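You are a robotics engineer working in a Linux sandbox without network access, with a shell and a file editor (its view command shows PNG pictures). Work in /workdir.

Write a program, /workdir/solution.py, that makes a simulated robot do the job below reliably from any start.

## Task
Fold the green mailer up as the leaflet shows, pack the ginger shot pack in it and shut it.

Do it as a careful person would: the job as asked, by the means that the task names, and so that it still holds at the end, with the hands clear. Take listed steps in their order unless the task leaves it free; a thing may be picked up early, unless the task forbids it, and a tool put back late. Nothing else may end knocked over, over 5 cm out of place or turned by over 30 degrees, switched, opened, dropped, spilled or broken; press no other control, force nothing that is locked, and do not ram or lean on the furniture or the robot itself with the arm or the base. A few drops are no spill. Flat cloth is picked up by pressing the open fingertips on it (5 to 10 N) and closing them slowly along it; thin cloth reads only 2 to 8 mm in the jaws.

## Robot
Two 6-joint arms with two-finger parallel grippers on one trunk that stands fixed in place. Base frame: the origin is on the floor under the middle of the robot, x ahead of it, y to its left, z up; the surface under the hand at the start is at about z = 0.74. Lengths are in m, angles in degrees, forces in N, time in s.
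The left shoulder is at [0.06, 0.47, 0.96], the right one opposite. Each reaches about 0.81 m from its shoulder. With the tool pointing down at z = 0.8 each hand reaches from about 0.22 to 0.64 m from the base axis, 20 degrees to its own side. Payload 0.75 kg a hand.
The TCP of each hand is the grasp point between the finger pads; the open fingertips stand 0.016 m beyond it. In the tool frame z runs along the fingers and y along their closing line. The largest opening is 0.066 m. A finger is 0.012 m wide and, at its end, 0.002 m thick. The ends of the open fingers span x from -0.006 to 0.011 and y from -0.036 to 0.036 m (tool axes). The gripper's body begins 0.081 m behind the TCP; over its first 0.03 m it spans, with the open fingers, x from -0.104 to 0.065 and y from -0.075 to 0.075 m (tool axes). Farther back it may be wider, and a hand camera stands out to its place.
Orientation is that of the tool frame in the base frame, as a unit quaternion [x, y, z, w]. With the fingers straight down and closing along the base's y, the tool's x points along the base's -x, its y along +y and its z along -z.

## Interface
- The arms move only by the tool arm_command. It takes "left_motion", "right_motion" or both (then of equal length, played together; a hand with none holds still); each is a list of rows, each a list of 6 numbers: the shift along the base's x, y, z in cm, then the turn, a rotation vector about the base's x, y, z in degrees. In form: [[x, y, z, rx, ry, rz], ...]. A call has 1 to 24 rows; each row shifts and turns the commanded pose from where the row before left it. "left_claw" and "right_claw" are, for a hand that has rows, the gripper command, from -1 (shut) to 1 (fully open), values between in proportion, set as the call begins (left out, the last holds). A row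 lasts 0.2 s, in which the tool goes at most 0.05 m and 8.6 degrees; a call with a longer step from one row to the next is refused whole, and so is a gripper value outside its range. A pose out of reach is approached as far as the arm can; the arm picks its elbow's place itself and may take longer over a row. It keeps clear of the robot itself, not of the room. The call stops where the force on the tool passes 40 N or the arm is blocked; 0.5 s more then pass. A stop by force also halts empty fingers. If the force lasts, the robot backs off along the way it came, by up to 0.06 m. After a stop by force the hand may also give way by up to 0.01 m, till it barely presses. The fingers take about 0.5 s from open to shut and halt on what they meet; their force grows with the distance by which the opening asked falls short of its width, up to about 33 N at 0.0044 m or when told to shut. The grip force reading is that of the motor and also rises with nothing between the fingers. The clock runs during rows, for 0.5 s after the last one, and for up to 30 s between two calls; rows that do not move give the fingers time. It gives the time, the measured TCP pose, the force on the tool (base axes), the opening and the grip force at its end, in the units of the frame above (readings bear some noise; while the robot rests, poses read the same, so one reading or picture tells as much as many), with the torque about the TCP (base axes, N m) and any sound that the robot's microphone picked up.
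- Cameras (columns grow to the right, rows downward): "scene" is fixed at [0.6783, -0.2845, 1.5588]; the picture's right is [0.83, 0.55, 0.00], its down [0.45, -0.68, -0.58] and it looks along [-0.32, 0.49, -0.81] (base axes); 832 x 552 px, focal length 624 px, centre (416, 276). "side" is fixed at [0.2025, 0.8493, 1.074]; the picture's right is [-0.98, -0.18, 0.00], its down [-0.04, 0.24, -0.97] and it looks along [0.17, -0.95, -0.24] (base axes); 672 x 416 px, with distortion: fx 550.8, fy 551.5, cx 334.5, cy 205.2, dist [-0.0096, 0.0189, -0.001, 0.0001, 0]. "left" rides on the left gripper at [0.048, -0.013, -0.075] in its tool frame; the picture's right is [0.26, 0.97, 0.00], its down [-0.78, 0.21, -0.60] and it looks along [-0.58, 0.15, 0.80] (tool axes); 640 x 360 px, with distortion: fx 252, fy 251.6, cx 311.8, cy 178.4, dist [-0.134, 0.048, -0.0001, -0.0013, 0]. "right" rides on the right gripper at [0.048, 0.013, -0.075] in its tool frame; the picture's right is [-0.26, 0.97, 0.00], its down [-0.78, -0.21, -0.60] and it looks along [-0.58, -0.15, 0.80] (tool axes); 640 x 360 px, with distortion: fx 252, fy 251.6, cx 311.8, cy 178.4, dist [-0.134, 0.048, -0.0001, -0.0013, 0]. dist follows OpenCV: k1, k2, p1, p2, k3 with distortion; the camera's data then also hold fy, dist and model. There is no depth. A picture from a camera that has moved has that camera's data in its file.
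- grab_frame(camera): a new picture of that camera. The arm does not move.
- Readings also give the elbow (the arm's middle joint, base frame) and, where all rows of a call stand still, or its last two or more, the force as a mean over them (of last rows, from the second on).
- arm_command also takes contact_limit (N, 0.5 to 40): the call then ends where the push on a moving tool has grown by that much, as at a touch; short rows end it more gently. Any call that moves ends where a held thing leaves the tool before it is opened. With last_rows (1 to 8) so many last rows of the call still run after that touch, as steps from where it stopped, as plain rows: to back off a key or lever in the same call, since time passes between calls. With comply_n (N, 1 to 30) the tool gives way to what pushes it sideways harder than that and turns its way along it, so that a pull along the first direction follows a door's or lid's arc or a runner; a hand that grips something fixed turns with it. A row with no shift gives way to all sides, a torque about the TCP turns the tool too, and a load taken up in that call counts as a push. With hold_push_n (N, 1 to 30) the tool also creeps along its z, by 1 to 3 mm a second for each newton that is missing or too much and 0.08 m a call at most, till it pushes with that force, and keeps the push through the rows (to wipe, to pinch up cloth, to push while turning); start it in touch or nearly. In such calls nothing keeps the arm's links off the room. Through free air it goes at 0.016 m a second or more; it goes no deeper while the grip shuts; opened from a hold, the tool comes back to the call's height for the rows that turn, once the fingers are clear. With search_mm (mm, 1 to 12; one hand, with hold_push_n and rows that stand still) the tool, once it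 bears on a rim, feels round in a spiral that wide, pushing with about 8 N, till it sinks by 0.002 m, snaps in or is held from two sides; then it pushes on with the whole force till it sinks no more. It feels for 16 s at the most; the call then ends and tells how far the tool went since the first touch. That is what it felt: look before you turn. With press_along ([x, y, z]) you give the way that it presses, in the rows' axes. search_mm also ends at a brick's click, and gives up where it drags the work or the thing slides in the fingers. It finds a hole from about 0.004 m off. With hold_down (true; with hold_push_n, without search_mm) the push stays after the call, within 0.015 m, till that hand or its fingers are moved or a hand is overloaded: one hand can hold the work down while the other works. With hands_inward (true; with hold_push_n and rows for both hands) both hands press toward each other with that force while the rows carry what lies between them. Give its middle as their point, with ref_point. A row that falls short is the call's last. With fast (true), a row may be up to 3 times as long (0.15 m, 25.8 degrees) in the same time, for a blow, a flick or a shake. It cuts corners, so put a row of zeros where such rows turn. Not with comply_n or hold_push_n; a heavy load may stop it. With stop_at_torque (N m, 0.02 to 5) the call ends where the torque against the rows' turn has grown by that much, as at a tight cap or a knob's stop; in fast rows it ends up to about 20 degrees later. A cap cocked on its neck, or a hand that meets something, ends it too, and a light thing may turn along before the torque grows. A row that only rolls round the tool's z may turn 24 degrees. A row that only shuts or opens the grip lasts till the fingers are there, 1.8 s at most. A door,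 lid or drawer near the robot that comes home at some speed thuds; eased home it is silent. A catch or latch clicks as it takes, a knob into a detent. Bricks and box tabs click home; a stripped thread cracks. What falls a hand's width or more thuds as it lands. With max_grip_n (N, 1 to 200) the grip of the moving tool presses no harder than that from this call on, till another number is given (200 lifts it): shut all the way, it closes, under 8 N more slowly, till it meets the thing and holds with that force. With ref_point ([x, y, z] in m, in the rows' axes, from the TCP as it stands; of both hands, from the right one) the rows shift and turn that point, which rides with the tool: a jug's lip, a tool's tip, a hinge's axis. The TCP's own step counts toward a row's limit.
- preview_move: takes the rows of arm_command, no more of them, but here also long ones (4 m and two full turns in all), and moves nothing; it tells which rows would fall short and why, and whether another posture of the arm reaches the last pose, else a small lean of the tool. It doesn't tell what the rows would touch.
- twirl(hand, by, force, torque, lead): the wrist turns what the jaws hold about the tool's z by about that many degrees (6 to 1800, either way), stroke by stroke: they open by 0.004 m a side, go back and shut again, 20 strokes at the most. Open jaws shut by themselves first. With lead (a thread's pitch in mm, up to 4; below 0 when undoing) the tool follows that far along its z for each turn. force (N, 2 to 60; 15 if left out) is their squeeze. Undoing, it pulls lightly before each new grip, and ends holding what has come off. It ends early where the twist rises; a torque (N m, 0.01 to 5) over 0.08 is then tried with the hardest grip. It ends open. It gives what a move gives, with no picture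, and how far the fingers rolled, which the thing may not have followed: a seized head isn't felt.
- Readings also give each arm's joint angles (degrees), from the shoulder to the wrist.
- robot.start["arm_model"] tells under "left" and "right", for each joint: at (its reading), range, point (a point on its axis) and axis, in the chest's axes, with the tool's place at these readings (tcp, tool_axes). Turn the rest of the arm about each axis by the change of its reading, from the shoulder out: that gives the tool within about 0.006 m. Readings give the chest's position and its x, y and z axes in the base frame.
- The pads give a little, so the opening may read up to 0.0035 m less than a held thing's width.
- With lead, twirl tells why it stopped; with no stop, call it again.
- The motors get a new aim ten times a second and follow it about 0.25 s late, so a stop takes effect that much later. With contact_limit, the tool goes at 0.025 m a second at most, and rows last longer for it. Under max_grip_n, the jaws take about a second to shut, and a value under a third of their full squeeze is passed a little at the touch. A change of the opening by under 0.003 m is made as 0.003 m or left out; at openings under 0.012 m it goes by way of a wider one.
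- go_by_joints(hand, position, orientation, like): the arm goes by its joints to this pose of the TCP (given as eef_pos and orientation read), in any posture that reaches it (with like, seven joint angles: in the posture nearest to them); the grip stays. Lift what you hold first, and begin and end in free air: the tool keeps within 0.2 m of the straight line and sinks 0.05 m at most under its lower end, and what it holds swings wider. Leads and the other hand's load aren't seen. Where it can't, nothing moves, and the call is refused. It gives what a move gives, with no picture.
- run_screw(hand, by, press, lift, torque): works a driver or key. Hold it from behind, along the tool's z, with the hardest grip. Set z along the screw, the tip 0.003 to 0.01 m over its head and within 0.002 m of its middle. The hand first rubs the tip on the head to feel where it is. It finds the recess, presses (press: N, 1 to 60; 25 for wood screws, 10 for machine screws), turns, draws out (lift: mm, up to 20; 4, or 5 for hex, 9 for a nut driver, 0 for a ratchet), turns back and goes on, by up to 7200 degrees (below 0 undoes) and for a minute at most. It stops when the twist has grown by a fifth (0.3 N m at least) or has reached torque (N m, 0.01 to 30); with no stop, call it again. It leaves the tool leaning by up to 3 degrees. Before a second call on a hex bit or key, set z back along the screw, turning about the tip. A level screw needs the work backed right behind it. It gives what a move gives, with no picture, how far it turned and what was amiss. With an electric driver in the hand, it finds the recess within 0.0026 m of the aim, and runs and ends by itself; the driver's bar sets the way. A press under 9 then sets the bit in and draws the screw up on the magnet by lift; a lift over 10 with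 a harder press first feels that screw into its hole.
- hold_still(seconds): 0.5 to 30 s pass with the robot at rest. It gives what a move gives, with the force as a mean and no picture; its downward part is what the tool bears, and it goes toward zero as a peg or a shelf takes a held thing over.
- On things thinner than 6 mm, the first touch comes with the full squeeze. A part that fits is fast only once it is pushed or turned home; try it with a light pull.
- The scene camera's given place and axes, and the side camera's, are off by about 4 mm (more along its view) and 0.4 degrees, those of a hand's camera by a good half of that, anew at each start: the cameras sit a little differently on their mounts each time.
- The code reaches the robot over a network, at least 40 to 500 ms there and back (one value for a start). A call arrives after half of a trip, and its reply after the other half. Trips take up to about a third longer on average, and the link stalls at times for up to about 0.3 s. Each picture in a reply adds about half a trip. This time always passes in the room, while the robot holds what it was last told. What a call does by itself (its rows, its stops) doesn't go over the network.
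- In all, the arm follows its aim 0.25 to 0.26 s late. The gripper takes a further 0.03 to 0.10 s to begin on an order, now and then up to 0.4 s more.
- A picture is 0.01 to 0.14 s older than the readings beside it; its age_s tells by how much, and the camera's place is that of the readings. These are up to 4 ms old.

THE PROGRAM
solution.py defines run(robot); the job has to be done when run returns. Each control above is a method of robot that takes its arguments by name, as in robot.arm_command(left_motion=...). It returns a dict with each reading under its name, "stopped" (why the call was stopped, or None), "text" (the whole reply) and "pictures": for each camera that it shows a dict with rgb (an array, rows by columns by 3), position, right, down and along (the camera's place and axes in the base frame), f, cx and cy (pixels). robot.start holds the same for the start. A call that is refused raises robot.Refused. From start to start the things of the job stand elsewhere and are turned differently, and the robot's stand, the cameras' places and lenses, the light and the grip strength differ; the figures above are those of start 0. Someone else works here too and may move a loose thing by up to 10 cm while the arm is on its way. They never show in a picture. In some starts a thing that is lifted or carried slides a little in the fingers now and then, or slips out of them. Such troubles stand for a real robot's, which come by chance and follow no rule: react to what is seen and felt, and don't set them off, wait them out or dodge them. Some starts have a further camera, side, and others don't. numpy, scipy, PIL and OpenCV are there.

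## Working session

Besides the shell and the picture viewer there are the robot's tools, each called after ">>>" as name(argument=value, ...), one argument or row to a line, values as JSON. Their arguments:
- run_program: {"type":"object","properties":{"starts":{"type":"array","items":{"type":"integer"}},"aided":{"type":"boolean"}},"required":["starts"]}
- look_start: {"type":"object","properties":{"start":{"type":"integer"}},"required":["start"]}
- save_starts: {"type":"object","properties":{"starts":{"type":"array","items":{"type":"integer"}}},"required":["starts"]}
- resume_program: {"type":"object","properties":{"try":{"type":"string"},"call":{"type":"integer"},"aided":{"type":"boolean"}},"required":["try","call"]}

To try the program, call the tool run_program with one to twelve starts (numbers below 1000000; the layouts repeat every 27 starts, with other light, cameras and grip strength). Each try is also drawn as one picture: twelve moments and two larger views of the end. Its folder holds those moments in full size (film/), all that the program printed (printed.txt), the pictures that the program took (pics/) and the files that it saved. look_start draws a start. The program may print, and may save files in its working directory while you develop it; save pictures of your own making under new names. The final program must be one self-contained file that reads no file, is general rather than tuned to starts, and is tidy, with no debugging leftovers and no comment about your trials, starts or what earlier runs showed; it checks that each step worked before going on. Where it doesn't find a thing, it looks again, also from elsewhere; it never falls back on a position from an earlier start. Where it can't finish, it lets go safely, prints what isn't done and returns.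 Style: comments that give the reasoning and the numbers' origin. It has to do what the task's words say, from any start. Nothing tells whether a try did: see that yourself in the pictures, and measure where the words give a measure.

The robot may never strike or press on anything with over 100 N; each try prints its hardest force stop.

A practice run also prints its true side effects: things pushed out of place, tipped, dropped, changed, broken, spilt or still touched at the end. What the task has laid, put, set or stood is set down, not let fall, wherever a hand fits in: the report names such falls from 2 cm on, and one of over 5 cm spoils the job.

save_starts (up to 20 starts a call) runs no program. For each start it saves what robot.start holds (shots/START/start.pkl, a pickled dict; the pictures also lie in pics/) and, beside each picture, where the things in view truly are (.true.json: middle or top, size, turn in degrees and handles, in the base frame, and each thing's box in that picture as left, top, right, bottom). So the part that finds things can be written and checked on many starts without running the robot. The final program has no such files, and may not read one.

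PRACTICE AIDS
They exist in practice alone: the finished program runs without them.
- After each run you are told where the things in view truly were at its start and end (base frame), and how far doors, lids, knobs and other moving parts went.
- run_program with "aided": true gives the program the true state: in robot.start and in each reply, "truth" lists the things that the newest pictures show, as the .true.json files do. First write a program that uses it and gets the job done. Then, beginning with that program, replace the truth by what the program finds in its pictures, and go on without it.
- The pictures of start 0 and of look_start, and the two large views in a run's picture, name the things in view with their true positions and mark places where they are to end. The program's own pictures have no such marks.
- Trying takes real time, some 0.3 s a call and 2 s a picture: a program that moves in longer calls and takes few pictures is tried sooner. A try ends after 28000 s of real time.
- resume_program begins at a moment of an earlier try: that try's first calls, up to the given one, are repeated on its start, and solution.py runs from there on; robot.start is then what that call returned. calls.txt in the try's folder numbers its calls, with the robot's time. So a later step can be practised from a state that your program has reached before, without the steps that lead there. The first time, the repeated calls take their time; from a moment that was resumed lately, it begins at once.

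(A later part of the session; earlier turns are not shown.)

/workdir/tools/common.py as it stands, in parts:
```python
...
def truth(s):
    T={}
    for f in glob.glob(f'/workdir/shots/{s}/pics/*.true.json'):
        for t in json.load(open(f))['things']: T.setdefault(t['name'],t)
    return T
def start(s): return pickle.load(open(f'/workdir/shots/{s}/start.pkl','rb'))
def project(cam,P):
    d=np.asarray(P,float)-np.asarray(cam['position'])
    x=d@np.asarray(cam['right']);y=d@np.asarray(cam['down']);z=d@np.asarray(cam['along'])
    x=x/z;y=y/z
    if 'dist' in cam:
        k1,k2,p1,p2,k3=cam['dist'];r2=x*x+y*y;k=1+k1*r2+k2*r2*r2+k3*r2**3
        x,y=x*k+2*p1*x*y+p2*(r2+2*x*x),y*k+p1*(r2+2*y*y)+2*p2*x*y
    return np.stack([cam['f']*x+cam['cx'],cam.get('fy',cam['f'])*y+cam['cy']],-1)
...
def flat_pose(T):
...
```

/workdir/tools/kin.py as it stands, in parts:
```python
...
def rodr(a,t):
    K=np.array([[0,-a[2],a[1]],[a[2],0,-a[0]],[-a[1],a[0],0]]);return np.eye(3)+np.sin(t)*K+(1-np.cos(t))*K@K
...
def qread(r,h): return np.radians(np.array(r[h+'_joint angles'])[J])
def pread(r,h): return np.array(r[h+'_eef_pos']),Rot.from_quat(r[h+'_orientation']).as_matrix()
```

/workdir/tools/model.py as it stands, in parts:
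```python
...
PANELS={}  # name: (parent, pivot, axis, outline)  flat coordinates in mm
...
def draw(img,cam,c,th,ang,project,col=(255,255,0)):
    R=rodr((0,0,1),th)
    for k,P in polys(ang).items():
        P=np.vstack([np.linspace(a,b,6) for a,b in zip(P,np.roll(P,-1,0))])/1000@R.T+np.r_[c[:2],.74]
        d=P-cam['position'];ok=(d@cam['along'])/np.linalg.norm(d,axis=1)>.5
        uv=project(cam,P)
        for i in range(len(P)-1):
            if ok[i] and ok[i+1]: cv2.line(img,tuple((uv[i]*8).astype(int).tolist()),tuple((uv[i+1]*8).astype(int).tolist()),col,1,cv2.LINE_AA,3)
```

View /workdir/view/a.png

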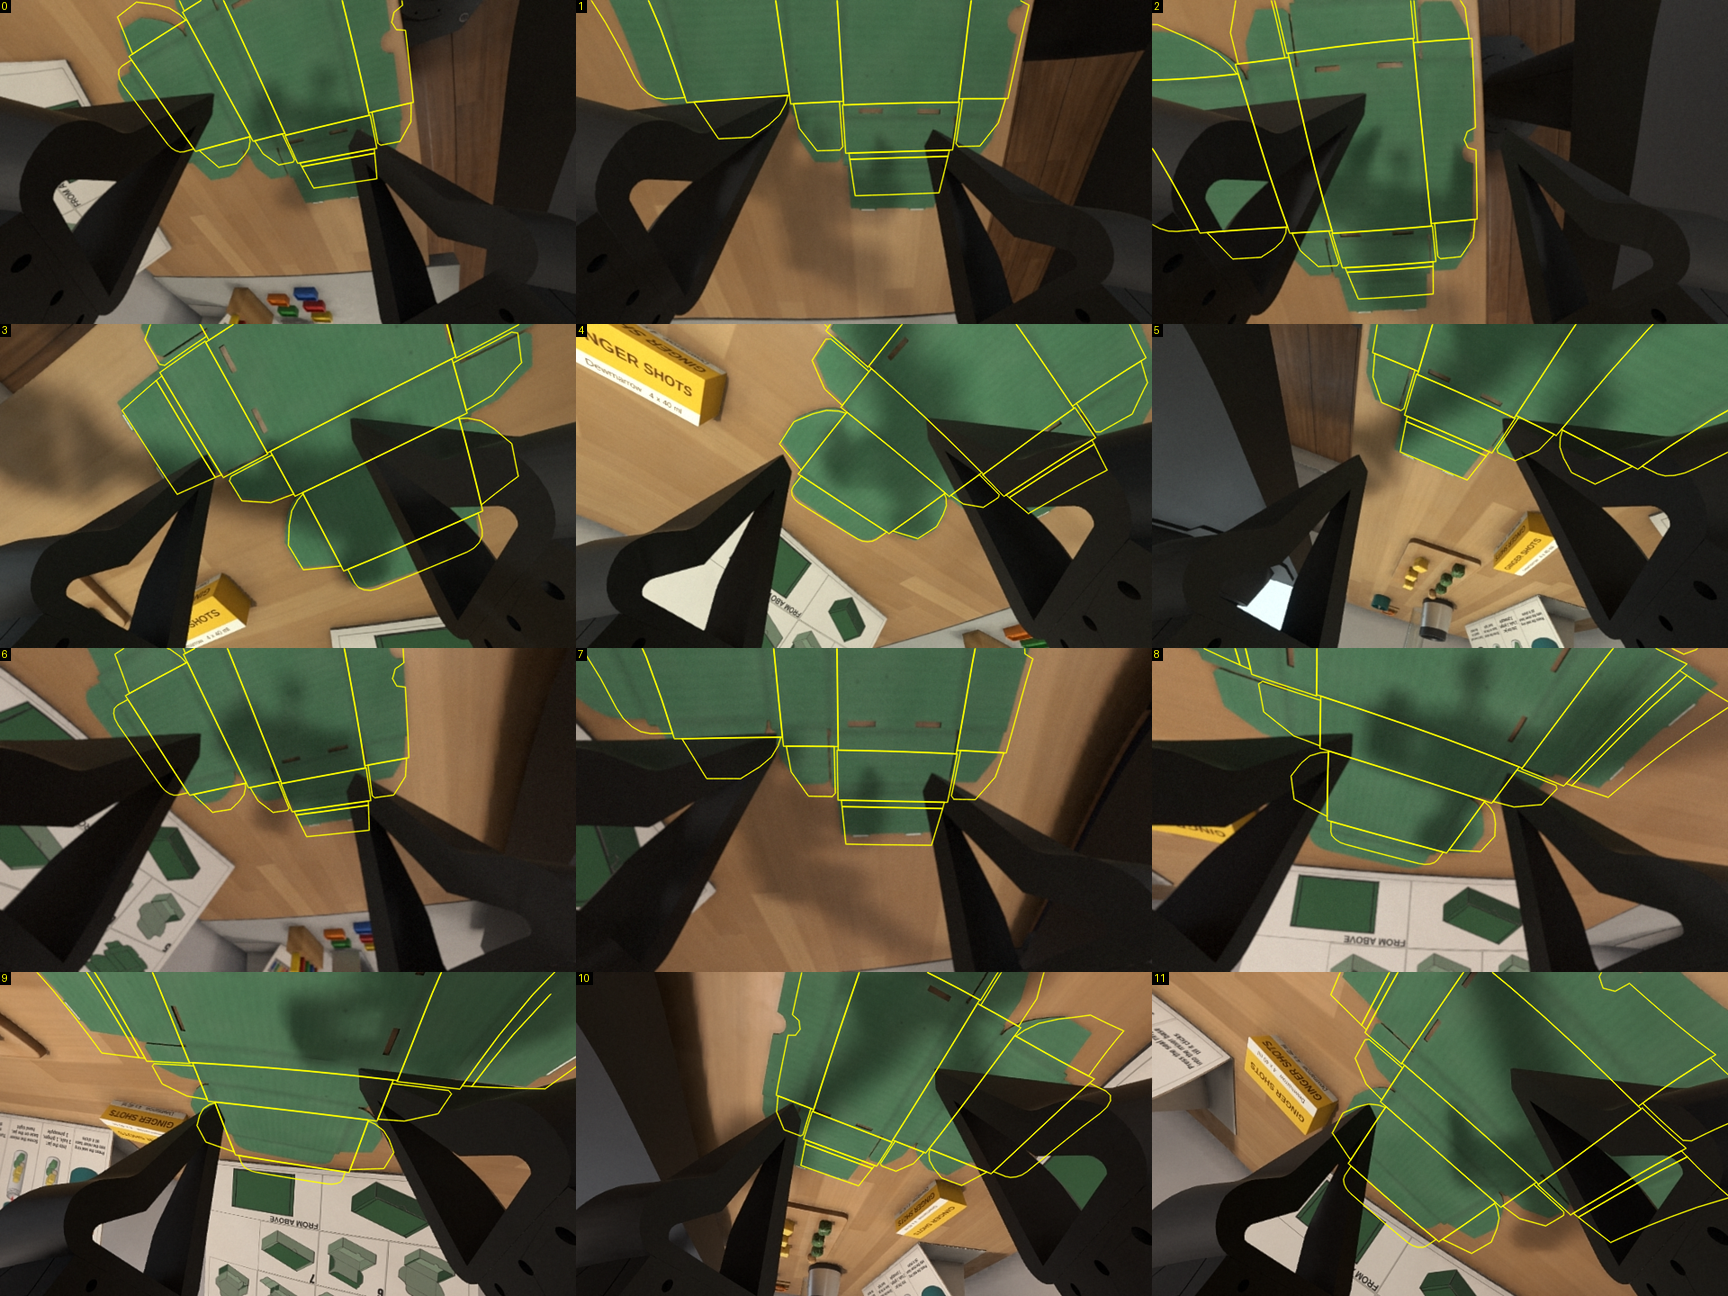

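```bash
cd /workdir; cat > tools/flatfit.py <<'E'
import numpy as np, cv2
from scipy.optimize import least_squares
from scipy.ndimage import map_coordinates, distance_transform_edt
from scipy.spatial.transform import Rotation as Rot
from model import *
RES=.25;X0,Y0=-200,-300
def make_sdf():
    im=np.zeros((int(560/RES),int(600/RES)),np.uint8)
    for k,v in PANELS.items():
        P=(np.array(v[3])-[X0,Y0])/RES;cv2.fillPoly(im,[np.round(P[:,::-1]*16).astype(np.int32)],1,cv2.LINE_8,4)
    for sx in(1,-1):
        for sy in(1,-1):
            P=(np.array([(16.5,78.7),(38.5,78.7),(38.5,84),(16.5,84)])*[sx,sy]-[X0,Y0])/RES;cv2.fillPoly(im,[np.round(P[:,::-1]*16).astype(np.int32)],0,cv2.LINE_8,4)
    return (distance_transform_edt(im==0)-distance_transform_edt(im==1))*RES
SDF=make_sdf()
def sdf(P): return map_coordinates(SDF,((P[:,:2]-[X0,Y0])/RES).T,order=1,mode='nearest')
def edges(rgb,step=2):
    f=cv2.GaussianBlur(rgb.astype(np.float32),(0,0),.8)
    g=(f[...,1]-f[...,0])/(f[...,1]+f[...,0]+12)
    cs,_=cv2.findContours((g>.02).astype(np.uint8),cv2.RETR_LIST,cv2.CHAIN_APPROX_NONE)
    P=np.vstack([c[::step,0] for c in cs if len(c)>25]).astype(float)
    gs=cv2.GaussianBlur(g,(0,0),1.2);gx=cv2.Sobel(gs,cv2.CV_32F,1,0);gy=cv2.Sobel(gs,cv2.CV_32F,0,1)
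    i=P[:,1].astype(int),P[:,0].astype(int);n=np.c_[gx[i],gy[i]];n/=np.linalg.norm(n,axis=1)[:,None]+1e-9
    t=np.arange(-4,4.1,.5);S=P[:,None]+n[:,None]*t[None,:,None]
    v=map_coordinates(g,[S[...,1],S[...,0]],order=1,mode='nearest')
    lo=v[:,:3].mean(1);hi=v[:,-3:].mean(1)
    ok=(lo<-.08)&(hi>.08)&(P>4).all(1)&(P[:,0]<rgb.shape[1]-5)&(P[:,1]<rgb.shape[0]-5)
    w=np.clip((v-lo[:,None])/(hi-lo+1e-9)[:,None],0,1);off=4.25-w.sum(1)*.5
    return (P+n*off[:,None])[ok],n[ok]
def rays(cam,uv):
    K=np.array([[cam['f'],0,cam['cx']],[0,cam.get('fy',cam['f']),cam['cy']],[0,0,1]])
    x=cv2.undistortPointsIter(uv[:,None].astype(float)+OFF,K,np.array(cam.get('dist',np.zeros(5)),float),None,None,(3,30,1e-8))[:,0]
    return np.c_[x,np.ones(len(x))]
OFF=0.5
def camRt(cam): return Rot.from_matrix(np.column_stack([cam['right'],cam['down'],cam['along']])).as_matrix(),np.array(cam['position'])
def fitcam(cam,c,th,ztop=.743):
    uv,n=edges(cam['rgb']);r=rays(cam,uv);R0,t0=camRt(cam);B=rodr((0,0,1),th);c=np.r_[c[:2],ztop]
    def pts(x):
        R=Rot.from_rotvec(x[3:]).as_matrix()@R0;t=t0+x[:3];d=r@R.T;s=(ztop-t[2])/np.minimum(d[:,2],-1e-3)
        return (t+d*s[:,None]-c)@B*1000,s
    x=np.zeros(6)
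    for gate,sc in((30,5),(12,2),(5,1),(3,.6)):
        P,s=pts(x);ok=np.abs(sdf(P))<gate;w=(.15/s)[ok]
        f=lambda x:np.r_[sdf(pts(x)[0][ok])*w,x[:3]/.01*sc,x[3:]/.06*sc]
        o=least_squares(f,x,loss='soft_l1' if gate>10 else 'cauchy',f_scale=sc,x_scale=[.01]*3+[.05]*3);x=o.x
    cov=np.linalg.inv(o.jac.T@o.jac)*.25
    return Rot.from_rotvec(x[3:]).as_matrix()@R0,t0+x[:3],ok.sum(),np.sqrt(np.mean(o.fun[:-6]**2)),cov,pts(x)[0][ok]
E
python3 - <<'E'
import sys; sys.path.insert(0,'tools')
from common import *; from kin import *; from flatfit import *
np.set_printoptions(precision=1,suppress=True,linewidth=200)
out=[];allp=[]
for s in (26,16):
  rec=pickle.load(open(f'runs/005_start{s}/rec.pkl','rb'));c,th=flat_pose(truth(s))
  for r in rec:
    if r['kind']!='pic' or r['cam'] not in('left','right'):continue
    h=r['cam'];R,t,n,rms,cov,P=fitcam(r['pic'],c,th);R0,t0=camRt(r['pic']);p,T=pread(r['read'],h)
    dR=R@R0.T;pt=t+dR@(p-t0);allp.append(P)
    out.append(dict(s=s,h=h,R=R,t=t,R0=R0,t0=t0,p=p,T=T,q=qread(r['read'],h),cov=cov,n=n,rms=rms,cmd=r['cmd'][h]))
    if s==26: print(s,h,n,'%.2f'%rms,'dtcp',(pt-p)*1000,'drot tool',Rot.from_matrix(dR).as_rotvec(degrees=True)@T,'q',np.degrees(qread(r['read'],h)).round(),'sd',np.sqrt(np.diag(cov))[:3]*1000)
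pickle.dump(out,open('calib.pkl','wb'))
im=np.full((1520,1680,3),255,np.uint8)
for k,v in PANELS.items(): cv2.polylines(im,[np.array([((210-y)*4,(260-x)*4) for x,y in v[3]]).round().astype(np.int32)],True,(0,0,255))
P=np.vstack(allp);im[((260-P[:,0])*4).round().astype(int),((210-P[:,1])*4).round().astype(int)]=0
cv2.imwrite('view/a.png',im[:,:900])
E
```

```text
26 left 286 0.37 dtcp [-5.2 -2.8  3.7] drot tool [ 0.6  4.5 -2. ] q [ 60.  26.  82. -10.  63. 113.] sd [0.5 0.5 0.3]
26 left 417 0.44 dtcp [ 0.  -4.1  7.8] drot tool [ 3.3 -0.9 -3.2] q [ 54.  13. 111.  15.  36.  35.] sd [0.1 0.3 0.2]
26 left 186 0.38 dtcp [-4.  -4.6  2.7] drot tool [-0.5  5.5  0.4] q [ 53.  49.  47.  -2.  96. 120.] sd [1.  0.7 0.4]
26 left 333 0.44 dtcp [-0.8 -9.5  8.1] drot tool [ 4.1  1.8 -2. ] q [50. 19. 98. 21. 61. 59.] sd [0.2 0.4 0.2]
26 left 388 0.45 dtcp [-2.7 -5.1  5.4] drot tool [-0.4  5.1 -1.8] q [ 59.  39.  73.   2.  68. 124.] sd [0.2 0.1 0.1]
26 left 337 0.51 dtcp [ 5.9 -5.3  8.7] drot tool [ 2.3  5.  -1.6] q [44. 39. 81. 30. 65. 92.] sd [0.2 0.2 0.1]
26 left 466 0.59 dtcp [-4.7 -7.6  4.2] drot tool [ 4.8 -0.5 -1.4] q [49. 38. 78.  4. 72. 24.] sd [0.1 0.1 0.1]
26 left 369 0.35 dtcp [ 8.3 -0.3 11.4] drot tool [ 3.4  3.4 -2.2] q [36. 32. 83. 37. 56. 76.] sd [0.3 0.3 0.1]
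26 left 300 0.42 dtcp [ 1.  -3.9  6.7] drot tool [ 1.2  4.5 -2.2] q [ 42.  28.  90.   9.  56. 107.] sd [0.3 0.3 0.1]
26 left 328 0.53 dtcp [-11.1   0.1  -5.4] drot tool [ 3.1 -3.3 -0.8] q [ 66.  53.  50. -31.  89. -25.] sd [0.2 0.3 0.2]
26 left 329 0.41 dtcp [-3.1 -5.   4.3] drot tool [ 3.5  1.6 -2.8] q [50. 22. 99. -1. 50. 63.] sd [0.1 0.2 0.1]
26 left 350 0.57 dtcp [ 6.4 -7.2  8.6] drot tool [ 5.   1.2 -1.4] q [37. 32. 94. 36. 66. 40.] sd [0.3 0.2 0.1]
26 left 337 0.32 dtcp [-3.5 -2.8  8. ] drot tool [ 2.6  4.3 -0.8] q [55. 51. 38.  3. 83. 90.] sd [0.3 0.3 0.2]
26 left 344 0.62 dtcp [ 9.6 -0.4  9. ] drot tool [ 4.8 -0.4 -2. ] q [25. 39. 92. 46. 54. 31.] sd [0.2 0.2 0.1]
26 left 307 0.45 dtcp [-2.1 -4.2  3.6] drot tool [ 1.5  4.5 -2.2] q [ 50.  42.  75.  -5.  61. 100.] sd [0.2 0.2 0.1]
26 left 319 0.48 dtcp [-4.5 -4.3  5.4] drot tool [ 1.5 -4.5 -1.2] q [ 40.  47.  59.   4.  77. -43.] sd [0.2 0.2 0.3]
26 left 416 0.44 dtcp [ 2.5 -4.1  8.5] drot tool [ 1.1  4.2 -2.7] q [ 56.  28.  92.  18.  48. 113.] sd [0.3 0.2 0.2]
26 left 332 0.37 dtcp [-6.5 -0.7 -0.4] drot tool [-1.6  4.  -1.8] q [ 68.  37.  70. -28.  69. 138.] sd [0.3 0.2 0.3]
26 left 409 0.43 dtcp [-2.2 -3.5  4.7] drot tool [0.2 5.4 0.1] q [ 51.  60.  29.   3.  94. 112.] sd [0.2 0.2 0.1]
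26 left 401 0.62 dtcp [-4.3 -4.   4. ] drot tool [ 3.9  1.7 -2.3] q [54. 37. 77. -7. 59. 57.] sd [0.1 0.2 0.1]
26 left 393 0.85 dtcp [-2.9 -2.3  4.2] drot tool [ 2.6 -0.3 -3.6] q [ 54.  36.  88. -15.  36.  39.] sd [0.1 0.1 0.1]
26 left 356 0.42 dtcp [-2.2 -9.3  8.4] drot tool [ 3.7 -3.4 -0.7] q [ 38.  24.  90.  20.  79. -12.] sd [0.3 0.4 0.3]
26 right 353 0.49 dtcp [-2.2  0.2 -2.3] drot tool [ 2.1 -0.4 -2.3] q [56. 45. 60. 13. 75. 11.] sd [0.2 0.3 0.2]
26 right 256 0.55 dtcp [-2.5  1.5 -0.4] drot tool [ 1.4  1.  -2.9] q [ 65.  52.  58.  -3.  56. -28.] sd [0.2 0.2 0.4]
26 right 343 0.51 dtcp [-2.9  0.9 -2.5] drot tool [ 1.1 -2.5 -1.5] q [47. 60. 32. 17. 94. 64.] sd [0.2 0.3 0.1]
26 right 323 0.62 dtcp [-1.7  3.   0.4] drot tool [ 0.3 -2.1 -3. ] q [ 67.  39.  76. -19.  59.  69.] sd [0.1 0.2 0.1]
26 right 276 0.67 dtcp [-1.5  1.3  0.6] drot tool [ 0.8 -2.3 -1.6] q [ 66.  60.  34. -17.  92.  60.] sd [0.2 0.5 0.2]
26 right 255 0.59 dtcp [-4.   2.3 -0.7] drot tool [-0.5 -1.5 -3.4] q [60. 58. 51. -2. 42. 95.] sd [0.1 0.3 0.2]
26 right 306 0.42 dtcp [-2.1  0.7 -0.9] drot tool [ 1.8 -1.4 -1.9] q [62. 56. 35. -2. 88. 32.] sd [0.1 0.3 0.1]
26 right 250 0.35 dtcp [-3.   1.9  1.9] drot tool [-2.3 -1.3 -1.5] q [ 68.  66.  13. -21.  97. 144.] sd [0.6 0.5 0.5]
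26 right 368 0.62 dtcp [-2.9  2.3 -0.9] drot tool [ 1.5 -1.1 -3. ] q [53. 34. 83.  8. 53. 34.] sd [0.1 0.1 0.1]
26 right 366 0.37 dtcp [-2.   1.5  1.1] drot tool [ 1.9  1.  -2.3] q [ 62.  42.  62. -11.  72. -26.] sd [0.2 0.2 0.1]
26 right 248 0.37 dtcp [-3.2  2.3  1.6] drot tool [ 2.6  0.2 -1.4] q [53. 56. 32. -5. 95.  2.] sd [0.2 0.4 0.3]
26 right 368 0.39 dtcp [-1.2  0.6  0.9] drot tool [ 1.8  1.2 -1.2] q [ 55.  59.  28.  -7. 105. -31.] sd [0.3 0.2 0.2]
26 right 380 0.40 dtcp [-0.8 -0.  -0.5] drot tool [ 1.5  1.6 -1.7] q [ 48.  50.  46.   4.  90. -41.] sd [0.2 0.1 0.2]
26 right 284 0.51 dtcp [-1.6  0.9 -0.4] drot tool [ 0.9 -2.2 -1.9] q [61. 49. 50. -4. 86. 57.] sd [0.3 0.3 0.4]
26 right 236 0.44 dtcp [-1.   2.4  0.1] drot tool [-1.  -2.1 -2.6] q [ 61.  49.  61.  -1.  69. 112.] sd [0.3 0.2 0.3]
26 right 283 0.56 dtcp [-4.1  0.8 -3.7] drot tool [ 0.5 -2.3 -2.7] q [44. 62. 39. 29. 70. 73.] sd [0.1 0.2 0.1]
26 right 365 0.45 dtcp [-1.8  1.9 -0.9] drot tool [ 1.8 -1.5 -2.2] q [58. 40. 63.  2. 77. 37.] sd [0.1 0.3 0.1]
26 right 278 0.35 dtcp [-3.7  2.5 -1.5] drot tool [ 0.4 -1.2 -3.6] q [54. 26. 98. 18. 35. 69.] sd [0.2 0.2 0.2]
26 right 139 0.36 dtcp [-1.4 -0.2  1.1] drot tool [-1.6 -1.4 -0.9] q [ 57.  65.  15.   3. 114. 116.] sd [2.7 1.1 1.1]
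26 right 347 0.67 dtcp [-0.8  0.8 -0.3] drot tool [ 1.2 -2.1 -2. ] q [58. 55. 48. -8. 86. 48.] sd [0.1 0.1 0.1]
26 right 389 0.52 dtcp [-3.   1.  -1.5] drot tool [ 1.8  0.2 -2.9] q [58. 41. 74. 15. 57.  2.] sd [0.1 0.1 0.1]
26 right 353 0.45 dtcp [-2.2  0.4 -1.2] drot tool [ 2.2 -0.  -1.8] q [56. 62. 30.  7. 89.  4.] sd [0.2 0.2 0.1]
```

View /workdir/view/a.png

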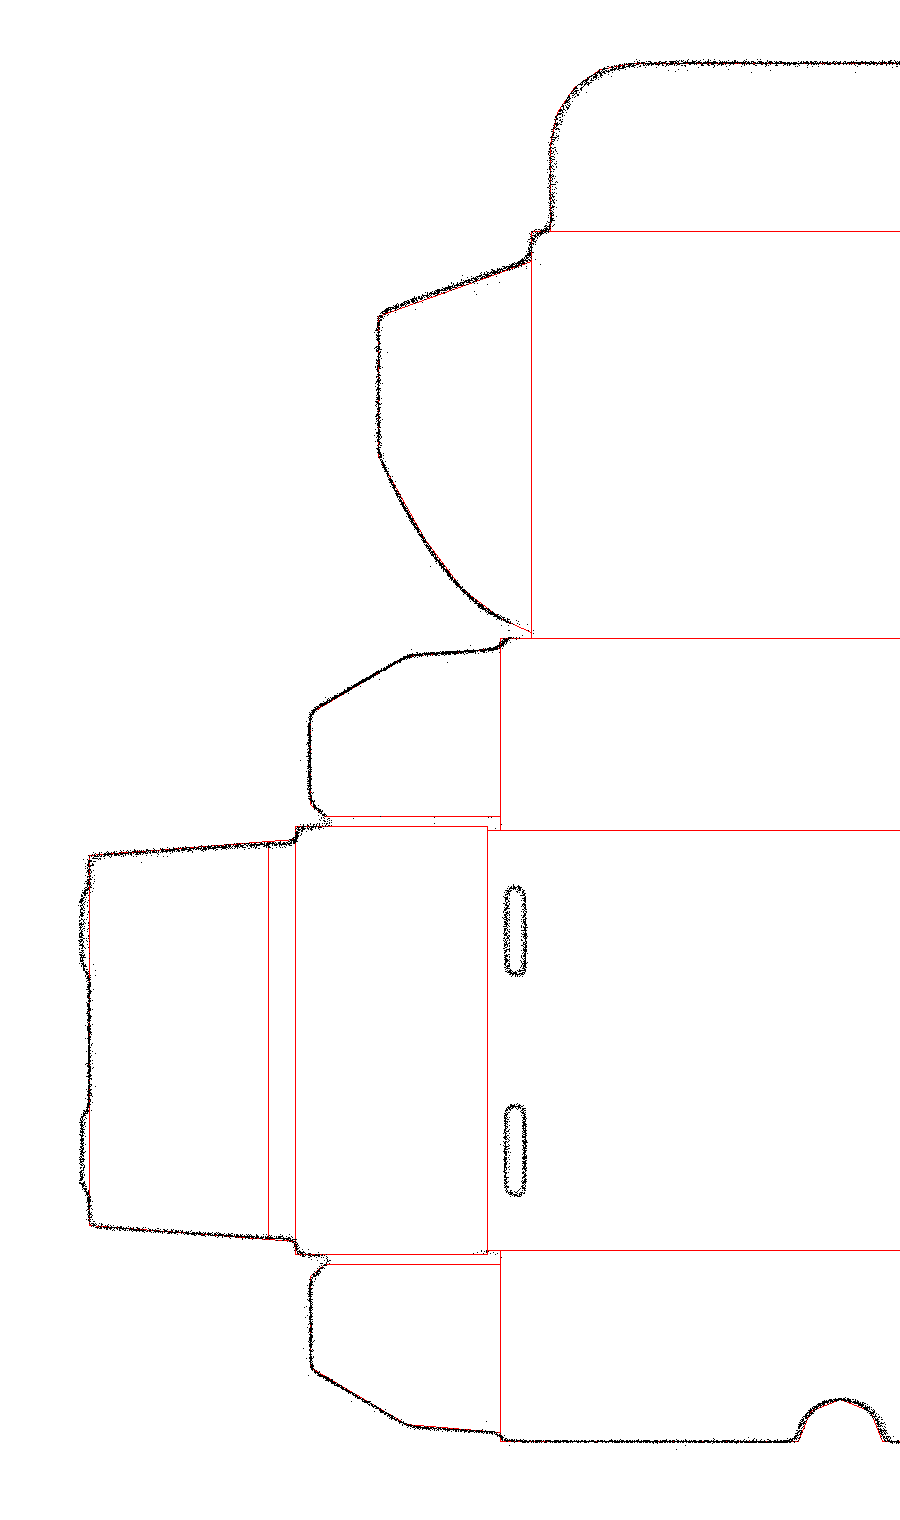

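```bash
cd /workdir; cat > tools/cal_an.py <<'E'
import sys; sys.path.insert(0,'tools')
from common import *; from kin import *
from scipy.optimize import least_squares
np.set_printoptions(precision=2,suppress=True,linewidth=200)
out=pickle.load(open('calib.pkl','rb'))
def grav(K,q):
    p,R,Jm,P=K.fk(q,True);A=Jm[3:].T
    ms=[(1,(P[1]+P[2])/2,.8),(2,(P[2]+P[3])/2,.35),(3,(P[3]+P[4])/2,.4),(4,(P[4]+P[5])/2,.15),(5,p+R@[-.01,0,-.11],.65)]
    return np.array([sum(np.cross(x-P[j],[0,0,-9.8*m])@A[j] for k,x,m in ms if k>=j) for j in range(6)])
for s in(26,16):
  for h in('left','right'):
    K=Kin(start(s),h);D=[o for o in out if o['s']==s and o['h']==h]
    for o in D:
        o['J']=K.fk(o['q'],True)[2];o['g']=grav(K,o['q'])
        dR=o['R']@o['R0'].T;o['e']=np.r_[o['t']+dR@(o['p']-o['t0'])-o['p'],Rot.from_matrix(dR).as_rotvec()]
    def res(x,mode):
        r=[]
        for o in D:
            dq=x[:6].copy()
            if mode>=1: dq+=x[12:18]*o['g']
            if mode>=2: dq+=x[18:24]*np.tanh(o['g']/.05)
            p0,R0=K.fk(o['q']);p1,R1=K.fk(o['q']+dq);dR=R1@R0.T@o['T']@Rot.from_rotvec(x[9:12]).as_matrix()@o['T'].T
            e=np.r_[p1-p0+o['T']@x[6:9],Rot.from_matrix(dR).as_rotvec()]
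            r.append(o['e']-e)
        return np.array(r)
    for mode in(0,1,2):
        f=lambda x:np.r_[(res(x,mode)/([.0005]*3+[.003]*3)).ravel(),x[:6]/.03,x[6:9]/.002,x[9:12]/.005,x[12:18]/.02,x[18:]/.01]
        x=least_squares(f,np.zeros(24),loss='soft_l1').x;r=res(x,mode)
        print(s,h,mode,'rms',r[:,:3].std(0)*1000,np.degrees(r[:,3:].std(0)),'q',np.degrees(x[:6]),'mount',x[6:9]*1000,np.degrees(x[9:12]),'\n        k',np.degrees(x[12:18]),np.degrees(x[18:]))
E
python3 tools/cal_an.py
```

```text
26 left 0 rms [1.33 1.97 0.87] [0.16 0.3  0.31] q [-0.91 -1.57  1.93  4.54 -2.48 -1.04] mount [-0.47 -1.71  0.33] [0.01 0.21 0.03] 
        k [0. 0. 0. 0. 0. 0.] [0. 0. 0. 0. 0. 0.]
26 left 1 rms [1.23 1.82 0.68] [0.22 0.38 0.2 ] q [-0.91 -2.57  1.65  4.51 -2.33 -0.99] mount [-0.55 -1.8   1.84] [-0.    0.17  0.03] 
        k [-0.    0.11  0.08  1.23  0.18 -0.72] [0. 0. 0. 0. 0. 0.]
26 left 2 rms [1.24 1.87 0.68] [0.22 0.34 0.22] q [-0.9  -2.37  1.6   4.52 -2.43 -0.93] mount [-0.57 -1.8   1.51] [-0.02  0.18  0.02] 
        k [ 0.    0.1   0.08  0.84  0.15 -0.1 ] [-0.   -0.16  0.13  0.02 -0.02 -0.65]
26 right 0 rms [0.56 0.7  0.72] [0.29 0.15 0.1 ] q [ 0.96  0.17 -0.25 -2.35  0.16 -0.76] mount [0.53 0.29 0.23] [-0.22 -0.14 -0.02] 
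        k [0. 0. 0. 0. 0. 0.] [0. 0. 0. 0. 0. 0.]
26 right 1 rms [0.54 0.68 0.69] [0.29 0.14 0.1 ] q [ 0.97  0.34 -1.07 -2.36  0.13 -0.76] mount [0.41 0.27 0.25] [-0.22 -0.15 -0.02] 
        k [ 0.   -0.02  0.25  0.23 -0.21  0.01] [0. 0. 0. 0. 0. 0.]
26 right 2 rms [0.54 0.67 0.69] [0.29 0.14 0.1 ] q [ 0.97  0.31 -1.   -2.36  0.13 -0.76] mount [0.41 0.27 0.25] [-0.22 -0.15 -0.02] 
        k [ 0.   -0.03  0.26  0.28 -0.18 -0.  ] [ 0.    0.03 -0.1  -0.01 -0.01  0.01]
16 left 0 rms [0.94 1.22 1.22] [0.25 0.37 0.13] q [-1.33  0.59 -1.24  0.85  3.56 -1.99] mount [-4.8   1.43  4.26] [-0.34  0.12  0.04] 
        k [0. 0. 0. 0. 0. 0.] [0. 0. 0. 0. 0. 0.]
16 left 1 rms [0.9  1.21 0.77] [0.3  0.32 0.11] q [-1.36  2.51 -2.58  0.93  3.57 -2.06] mount [-4.57  1.49  2.73] [-0.32  0.09  0.04] 
        k [ 0.   -0.2   0.34 -0.85 -0.5   0.05] [0. 0. 0. 0. 0. 0.]
16 left 2 rms [0.89 1.24 0.76] [0.3  0.32 0.11] q [-1.36  2.37 -2.51  0.93  3.56 -2.07] mount [-4.53  1.53  2.68] [-0.33  0.1   0.04] 
        k [-0.   -0.2   0.37 -0.27 -0.5   0.01] [-0.    0.16 -0.16 -0.12 -0.01  0.04]
16 right 0 rms [0.87 0.76 0.95] [0.23 0.28 0.11] q [ 2.42  0.06  0.39 -5.8  -1.65  1.16] mount [ 2.58 -3.03 -1.75] [ 0.11 -0.1   0.03] 
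        k [0. 0. 0. 0. 0. 0.] [0. 0. 0. 0. 0. 0.]
16 right 1 rms [0.88 0.71 0.98] [0.23 0.28 0.11] q [ 2.43  0.07 -0.37 -5.8  -1.69  1.17] mount [ 2.52 -3.06 -1.74] [ 0.13 -0.11  0.03] 
        k [-0.   -0.    0.23 -0.02 -0.06 -0.19] [0. 0. 0. 0. 0. 0.]
16 right 2 rms [0.88 0.71 0.98] [0.23 0.28 0.11] q [ 2.42  0.08 -0.36 -5.8  -1.7   1.17] mount [ 2.53 -3.06 -1.8 ] [ 0.13 -0.11  0.03] 
        k [-0.   -0.01  0.24 -0.11  0.01 -0.02] [ 0.    0.01 -0.04  0.01 -0.02 -0.09]
```

```bash
cd /workdir; cat > tools/cal_an2.py <<'E'
exec(open('tools/cal_an.py').read().split('for s in(26,16)')[0])
import copy
for s in(26,16):
  for h in('left','right'):
    K=Kin(start(s),h);D=[o for o in out if o['s']==s and o['h']==h]
    rec=pickle.load(open(f'runs/005_start{s}/rec.pkl','rb'))
    for o in D:
        o['g']=grav(K,o['q']);o['dir']=K.ik(*o['cmd'],o['q'])-o['q']
        dR=o['R']@o['R0'].T;o['e']=np.r_[o['t']+dR@(o['p']-o['t0'])-o['p'],Rot.from_matrix(dR).as_rotvec()]
    md=np.mean([o['dir'] for o in D],0);qm=np.mean([o['q'] for o in D],0)
    def res(x,mode):
        r=[]
        for o in D:
            dq=x[:6].copy()
            if 'g' in mode: dq+=x[12:18]*o['g']
            if 's' in mode: dq+=x[18:24]*(o['q']-qm)
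            if 'd' in mode: dq+=x[30:36]*(o['dir']-md)
            p0,R0=K.fk(o['q']);p1,R1=K.fk(o['q']+dq)
            if 'b' in mode:
                B=Rot.from_rotvec(x[27:30]).as_matrix();p1=B@(p1-[.35,0,.8])+[.35,0,.8]+x[24:27];R1=B@R1
            dR=R1@R0.T@o['T']@Rot.from_rotvec(x[9:12]).as_matrix()@o['T'].T
            e=np.r_[p1-p0+o['T']@x[6:9],Rot.from_matrix(dR).as_rotvec()]
            r.append(o['e']-e)
        return np.array(r)
    for mode in('b','s','d','bs','bg','bsdg'):
        f=lambda x:np.r_[(res(x,mode)/([.0005]*3+[.003]*3)).ravel(),x[:6]/.05,x[6:9]/.003,x[9:12]/.005,x[12:18]/.02,x[18:24]/.03,x[24:27]/.01,x[27:30]/.02,x[30:]/1]
        x=least_squares(f,np.zeros(36),loss='soft_l1').x;r=res(x,mode)
        print(s,h,mode,'rms',r[:,:3].std(0)*1000,np.degrees(r[:,3:].std(0)),'q',np.degrees(x[:6]),'mount',x[6:9]*1000,np.degrees(x[9:12]),*([x[24:27]*1000,np.degrees(x[27:30])] if mode=='b' else [x[18:24]*100] if mode=='s' else [x[30:]] if mode=='d' else []))
E
python3 tools/cal_an2.py
```

```text
26 left b rms [0.5  0.71 0.43] [0.15 0.2  0.13] q [-0.94  0.12 -0.39  4.33 -1.57 -1.13] mount [-0.47 -2.43 -0.99] [-0.24  0.19  0.01] [-4.65  4.71  2.39] [-0.52 -0.32  0.32]
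26 left s rms [0.86 1.29 0.91] [0.23 0.41 0.25] q [-0.95 -2.07  2.08  4.43 -2.15 -0.98] mount [-0.44 -2.18  3.93] [0.   0.22 0.01] [ 1.47 -0.18 -1.28 -1.32 -0.77  0.1 ]
26 left d rms [1.21 1.81 0.81] [0.23 0.23 0.26] q [-0.91 -1.5   2.04  4.6  -2.32 -1.08] mount [-1.24 -3.35 -0.63] [ 0.5  -0.13  0.01] [ 0.28  0.01 -0.04  0.61  0.16  0.74]
26 left bs rms [0.55 0.65 0.44] [0.15 0.19 0.11] q [-0.94 -0.15 -0.43  4.33 -1.57 -1.15] mount [-0.42 -2.37 -1.95] [-0.24  0.19  0.01]
26 left bg rms [0.53 0.7  0.43] [0.15 0.19 0.12] q [-0.94 -0.05 -0.62  4.31 -1.58 -1.13] mount [-0.46 -2.41 -1.29] [-0.25  0.19  0.01]
26 left bsdg rms [0.56 0.64 0.39] [0.13 0.2  0.11] q [-0.95  1.48 -1.49  4.37 -1.55 -1.18] mount [-0.52 -2.52 -1.44] [-0.09  0.11  0.01]
26 right b rms [0.45 0.59 0.65] [0.24 0.11 0.08] q [ 0.72  0.03 -0.38 -2.08  0.13 -1.09] mount [0.36 0.12 0.29] [-0.28 -0.04 -0.01] [-1.79 -0.46 -2.  ] [-0.42 -0.23 -0.05]
26 right s rms [0.53 0.68 0.71] [0.3  0.13 0.08] q [ 0.96  0.16 -0.17 -2.36  0.09 -0.77] mount [ 0.52  0.28 -0.03] [-0.22 -0.14 -0.01] [-0.13 -0.22 -0.13 -0.23  0.18 -0.1 ]
26 right d rms [0.54 0.71 0.67] [0.28 0.15 0.1 ] q [ 0.96  0.19 -0.31 -2.4   0.14 -0.76] mount [0.95 0.05 0.34] [-0.2  -0.06 -0.01] [ 0.08 -0.02 -0.02 -0.06 -0.04 -0.06]
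26 right bs rms [0.45 0.56 0.63] [0.23 0.12 0.08] q [ 0.72  0.25 -0.54 -2.09  0.05 -1.1 ] mount [0.4  0.18 0.18] [-0.29 -0.04 -0.01]
26 right bg rms [0.44 0.59 0.61] [0.22 0.12 0.08] q [ 0.71  0.47 -1.2  -2.07  0.05 -1.11] mount [0.27 0.08 0.8 ] [-0.28 -0.05 -0.01]
26 right bsdg rms [0.43 0.56 0.56] [0.22 0.12 0.08] q [ 0.71  1.18 -1.05 -2.04 -0.01 -1.12] mount [0.16 0.23 0.63] [-0.3  -0.06 -0.01]
16 left b rms [0.69 0.89 0.79] [0.19 0.27 0.11] q [-0.92 -0.   -0.09  0.96  3.53 -1.29] mount [-4.69  1.8   4.84] [-0.17  0.05  0.02] [ 6.31 -1.33  0.79] [-0.3  -0.14 -0.37]
16 left s rms [0.82 1.09 0.77] [0.31 0.31 0.13] q [-1.38  1.   -1.54  1.01  3.6  -2.13] mount [-4.58  1.67  1.85] [-0.29  0.02  0.02] [-0.65 -0.62  0.58  0.87  0.44  0.01]
16 left d rms [0.94 1.24 1.09] [0.23 0.38 0.12] q [-1.31  0.56 -1.26  0.8   3.57 -1.98] mount [-4.75  1.46  4.44] [-0.39  0.19  0.02] [-0.06 -0.06 -0.06 -0.04 -0.13 -0.21]
16 left bs rms [0.67 0.85 0.7 ] [0.18 0.27 0.11] q [-0.94  0.24 -0.3   1.03  3.39 -1.32] mount [-4.63  1.7   3.77] [-0.2   0.05  0.02]
16 left bg rms [0.65 0.85 0.65] [0.19 0.27 0.1 ] q [-0.93  0.96 -1.81  0.98  3.4  -1.3 ] mount [-4.57  1.74  4.35] [-0.21  0.07  0.02]
16 left bsdg rms [0.68 0.82 0.57] [0.17 0.27 0.11] q [-0.95  1.31 -2.64  1.02  3.44 -1.31] mount [-4.46  1.96  3.98] [-0.21  0.08  0.02]
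16 right b rms [0.5  0.52 0.78] [0.12 0.18 0.1 ] q [ 1.88 -0.07  0.16 -5.43 -1.47  0.31] mount [ 2.56 -3.39 -2.03] [0.03 0.05 0.  ] [-3.11  1.89 -3.06] [-0.32 -0.47 -0.2 ]
16 right s rms [0.92 0.68 0.96] [0.23 0.27 0.1 ] q [ 2.42  0.05  0.54 -5.81 -1.81  1.2 ] mount [ 2.59 -3.01 -2.3 ] [ 0.13 -0.09  0.01] [ 0.01 -0.43 -0.46  0.22  0.07 -0.04]
16 right d rms [0.9  0.72 0.84] [0.21 0.28 0.12] q [ 2.43  0.04  0.45 -5.82 -1.66  1.18] mount [ 2.33 -2.75 -1.85] [ 0.05 -0.16  0.01] [ 0.01 -0.04 -0.04  0.13 -0.06  0.06]
16 right bs rms [0.43 0.42 0.75] [0.13 0.16 0.11] q [ 1.87 -0.24 -0.   -5.35 -1.59  0.32] mount [ 2.79 -3.44 -3.82] [0.04 0.04 0.  ]
16 right bg rms [0.5  0.51 0.79] [0.13 0.18 0.1 ] q [ 1.88 -0.07 -0.36 -5.43 -1.51  0.33] mount [ 2.54 -3.43 -2.16] [0.05 0.05 0.  ]
16 right bsdg rms [0.43 0.46 0.56] [0.13 0.16 0.11] q [ 1.87 -0.87  0.15 -5.27 -1.55  0.32] mount [ 2.76 -3.39 -3.54] [0.   0.01 0.  ]
```

```bash
cd /workdir; cat > tools/fr_an.py <<'E'
exec(open('tools/cal_an.py').read().split('for s in(26,16)')[0])
for run,s in(('004',26),('005',26),('005',16)):
  rec=pickle.load(open(f'runs/{run}_start{s}/rec.pkl','rb'));st=start(s)
  for h in('left','right'):
    K=Kin(st,h);p,R=pread(st,h);q=K.q0.copy();path=[q];obs=[]
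    for r in rec:
        if r['kind']!='move':continue
        if 'out of reach' in r['read']['text']:break
        rows=r['args'].get(h+'_motion')
        if not rows: continue
        for w in rows:
            p=p+np.array(w[:3])/100;R=Rot.from_rotvec(w[3:],degrees=True).as_matrix()@R;q=K.ik(p,R,q);path.append(q)
        qm=qread(r['read'],h);obs.append((len(path)-1,qm,K.fk(q,True),grav(K,q),np.abs(rows[-1]).max()==0 or len(rows)==1))
    obs=[o for o in obs if o[4]]
    if len(obs)<8: continue
    path=np.array(path)
    def res(x,mode):
        y=path[0].copy();Y=[]
        for q in path: y=np.clip(y,q-x[:6],q+x[:6]);Y.append(y)
        r=[]
        for i,qm,(p,R,Jm,_),g,_ in obs:
            m=Y[i]+np.linalg.solve(Jm,np.r_[x[6:9],R@x[9:12]])
            if 'g' in mode: m=m+x[12:18]*g
            if 'o' in mode: m=m+x[18:24]
            r.append(qm-m)
        return np.array(r)
    for mode in('','g','go'):
        x=least_squares(lambda x:np.r_[res(x,mode).ravel()/.002,x[6:]/.03],np.r_[np.radians([.2,1.2,.5,.1,.3,.2]),np.zeros(18)],loss='soft_l1').x
        print(run,s,h,mode,'rms',np.degrees(res(x,mode).std(0)),'band',np.degrees(x[:6]),'off',x[6:9]*1000,np.degrees(x[9:12]),'g',np.degrees(x[12:18]),np.degrees(x[18:]) if 'o' in mode else '')
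    print(K.R0.round(3).tolist())
E
python3 tools/fr_an.py
```

```text
004 26 left  rms [0.12 0.32 0.37 0.27 0.59 0.22] band [0.09 1.13 0.39 0.59 0.37 0.1 ] off [-1.91  1.9   0.01] [ 0.18  0.16 -0.16] g [0. 0. 0. 0. 0. 0.] 
004 26 left g rms [0.07 0.09 0.09 0.09 0.1  0.12] band [0.09 1.11 0.36 1.07 0.28 0.12] off [-8.43  8.27 14.58] [ 0.99 -0.53 -0.18] g [ 0.    0.52 -0.55 -1.66 -0.16  0.  ] 
004 26 left go rms [0.07 0.08 0.1  0.07 0.1  0.12] band [0.09 1.11 0.35 0.26 0.27 0.12] off [-7.98 11.94 11.66] [ 1.05 -0.5  -0.31] g [-0.    0.5  -0.95 -0.36  0.24  0.  ] [ 0.4   0.37  0.43 -0.14  0.73  0.29]
[[-1.0, 0.001, -0.005], [0.001, 1.0, 0.01], [0.006, 0.01, -1.0]]
005 26 left  rms [0.12 0.22 0.35 0.26 0.38 0.33] band [0.1  1.05 0.39 0.25 0.25 0.11] off [ 0.12 -0.78  4.56] [ 1.01 -0.6  -0.19] g [0. 0. 0. 0. 0. 0.] 
005 26 left g rms [0.13 0.15 0.24 0.16 0.2  0.25] band [0.12 1.12 0.28 0.04 0.13 0.15] off [-0.87  0.1   9.72] [ 1.2  -0.58 -0.08] g [-0.    0.2   0.04  1.1   1.05  1.18] 
005 26 left go rms [0.13 0.15 0.23 0.17 0.2  0.25] band [0.12 1.09 0.27 0.08 0.13 0.15] off [-0.86  0.14 10.11] [ 1.21 -0.55 -0.06] g [-0.    0.15  0.01  0.76  0.98  1.02] [ 0.02  0.45  0.14 -0.13 -0.07  0.03]
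[[-1.0, 0.001, -0.005], [0.001, 1.0, 0.01], [0.006, 0.01, -1.0]]
005 26 right  rms [0.08 0.54 1.   0.24 0.61 0.33] band [0.13 1.23 0.41 0.15 0.55 0.27] off [0.15 1.4  0.14] [-0.45 -0.86 -0.01] g [0. 0. 0. 0. 0. 0.] 
005 26 right g rms [0.08 0.47 0.89 0.13 0.49 0.27] band [0.15 1.15 0.19 0.07 0.16 0.28] off [-1.02 -0.63  9.15] [-0.56 -0.94  0.02] g [-0.    0.22 -0.03  1.23  0.52 -0.93] 
005 26 right go rms [0.08 0.41 0.76 0.13 0.45 0.24] band [0.13 1.11 0.18 0.06 0.12 0.29] off [-3.32  1.33  7.56] [-0.57 -0.94 -0.15] g [-0.    0.21  0.2   1.24  0.74 -0.62] [-0.39 -0.03 -0.79 -0.    0.18 -0.13]
[[-1.0, -0.003, -0.009], [-0.003, 1.0, -0.008], [0.01, -0.008, -1.0]]
005 16 left  rms [0.08 0.69 0.95 0.19 0.57 0.26] band [0.12 1.84 0.2  0.21 0.4  0.26] off [ 0.8  -0.71  4.09] [ 0.97 -0.84 -0.09] g [0. 0. 0. 0. 0. 0.] 
005 16 left g rms [0.08 0.37 0.65 0.15 0.44 0.18] band [0.14 1.28 0.32 0.19 0.21 0.3 ] off [-0.19  0.12 11.81] [ 1.22 -0.85  0.03] g [-0.    0.22  0.04  0.42 -0.13  0.62] 
005 16 left go rms [0.08 0.37 0.64 0.15 0.44 0.17] band [0.14 1.28 0.33 0.19 0.22 0.31] off [-0.54 -0.   11.75] [ 1.22 -0.85  0.04] g [-0.    0.23 -0.15  0.47 -0.19  0.72] [-0.05 -0.07  0.65 -0.01  0.03 -0.02]
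[[-1.0, 0.001, -0.008], [0.001, 1.0, 0.011], [0.008, 0.011, -1.0]]
005 16 right  rms [0.09 0.62 0.47 0.16 0.29 0.22] band [0.12 0.56 0.74 0.18 0.19 0.21] off [0.89 1.89 1.68] [-0.66 -0.71  0.21] g [0. 0. 0. 0. 0. 0.] 
005 16 right g rms [0.09 0.16 0.3  0.14 0.25 0.17] band [0.13 1.19 0.41 0.13 0.18 0.25] off [0.08 0.78 6.68] [-0.77 -0.75  0.23] g [-0.    0.19  0.1   0.74 -0.12  0.14] 
005 16 right go rms [0.09 0.16 0.29 0.14 0.26 0.17] band [0.13 1.19 0.41 0.1  0.18 0.25] off [-0.21  0.98  6.77] [-0.79 -0.74  0.09] g [-0.    0.18  0.13  0.92 -0.18  0.13] [-0.04  0.11 -0.12 -0.13 -0.02  0.12]
[[-1.0, -0.001, -0.01], [-0.001, 1.0, -0.005], [0.01, -0.005, -1.0]]
```

```bash
cd /workdir; cat > tools/shape.py <<'E'
import sys; sys.path.insert(0,'tools')
from common import *; from kin import *; from flatfit import camRt
cal={'left':([-0.94,0.12,-0.39,4.33,-1.57,-1.13],[-0.47,-2.43,-0.99],[-0.24,0.19,0.01],[-4.65,4.71,2.39],[-0.52,-0.32,0.32]),
'right':([0.72,0.03,-0.38,-2.08,0.13,-1.09],[0.36,0.12,0.29],[-0.28,-0.04,-0.01],[-1.79,-0.46,-2.],[-0.42,-0.23,-0.05])}
st=start(26);K={h:Kin(st,h) for h in cal}
def tp(r,h):
    q=K[h].ik(*pread(r,h),qread(r,h));c=cal[h];p,R=K[h].fk(q+np.radians(c[0]));B=Rot.from_rotvec(c[4],degrees=True).as_matrix()
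    return B@(p-[.35,0,.8])+[.35,0,.8]+np.array(c[3])/1000,B@R
rec=pickle.load(open('runs/004_start26/rec.pkl','rb'))
g=np.mgrid[-130:90:1.,-85:85:1.,-210:24:1.].reshape(3,-1).T.astype(np.float32);shape=(220,170,234)
V={}
for r in rec:
    if r['kind']=='pic' and r['cam']=='right':
        cam=dict(r['pic']);R0,t0=camRt(cam);p0,T0=pread(r['read'],'right');p,T=tp(r['read'],'right');c=cal['right']
        M=T@Rot.from_rotvec(c[2],degrees=True).as_matrix()@T0.T
        cam['position']=p+T@np.array(c[1])/1000+M@(t0-p0);cam['right'],cam['down'],cam['along']=(M@R0).T
        p,T=tp(r['read'],'left');uv=(project(cam,g/1000@T.T+p)-.5).astype(np.float32)
        dark=(cam['rgb'].max(-1)<92).astype(np.uint8)
        v=cv2.remap(dark,uv[:,0].reshape(-1,234*85),uv[:,1].reshape(-1,234*85),cv2.INTER_NEAREST,borderValue=1).reshape(shape)
        k=r['read']['left_width']>.03;V[k]=V.get(k,0)+(1-v)
ims=[]
for k in(True,False):
    o=V[k]<=(0 if k else 1)
    for a,lo in((o.any(1).T,-130),(o.any(0).T,-85)):
        im=cv2.resize(np.dstack([(~a)*255]*3).astype(np.uint8),None,fx=3,fy=3,interpolation=0)
        for x in range(-120,90,20): cv2.line(im,((x-lo)*3,0),((x-lo)*3,800),(0,0,255) if x==0 else (255,150,0))
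        for z in range(-200,24,20): cv2.line(im,(0,(z+210)*3),(800,(z+210)*3),(0,0,255) if z==0 else (255,150,0))
        ims.append(im)
cv2.imwrite('view/a.png',np.vstack([np.hstack(ims[:2]),np.hstack(ims[2:])]))
E
python3 tools/shape.py
```

```text
(no output)
```

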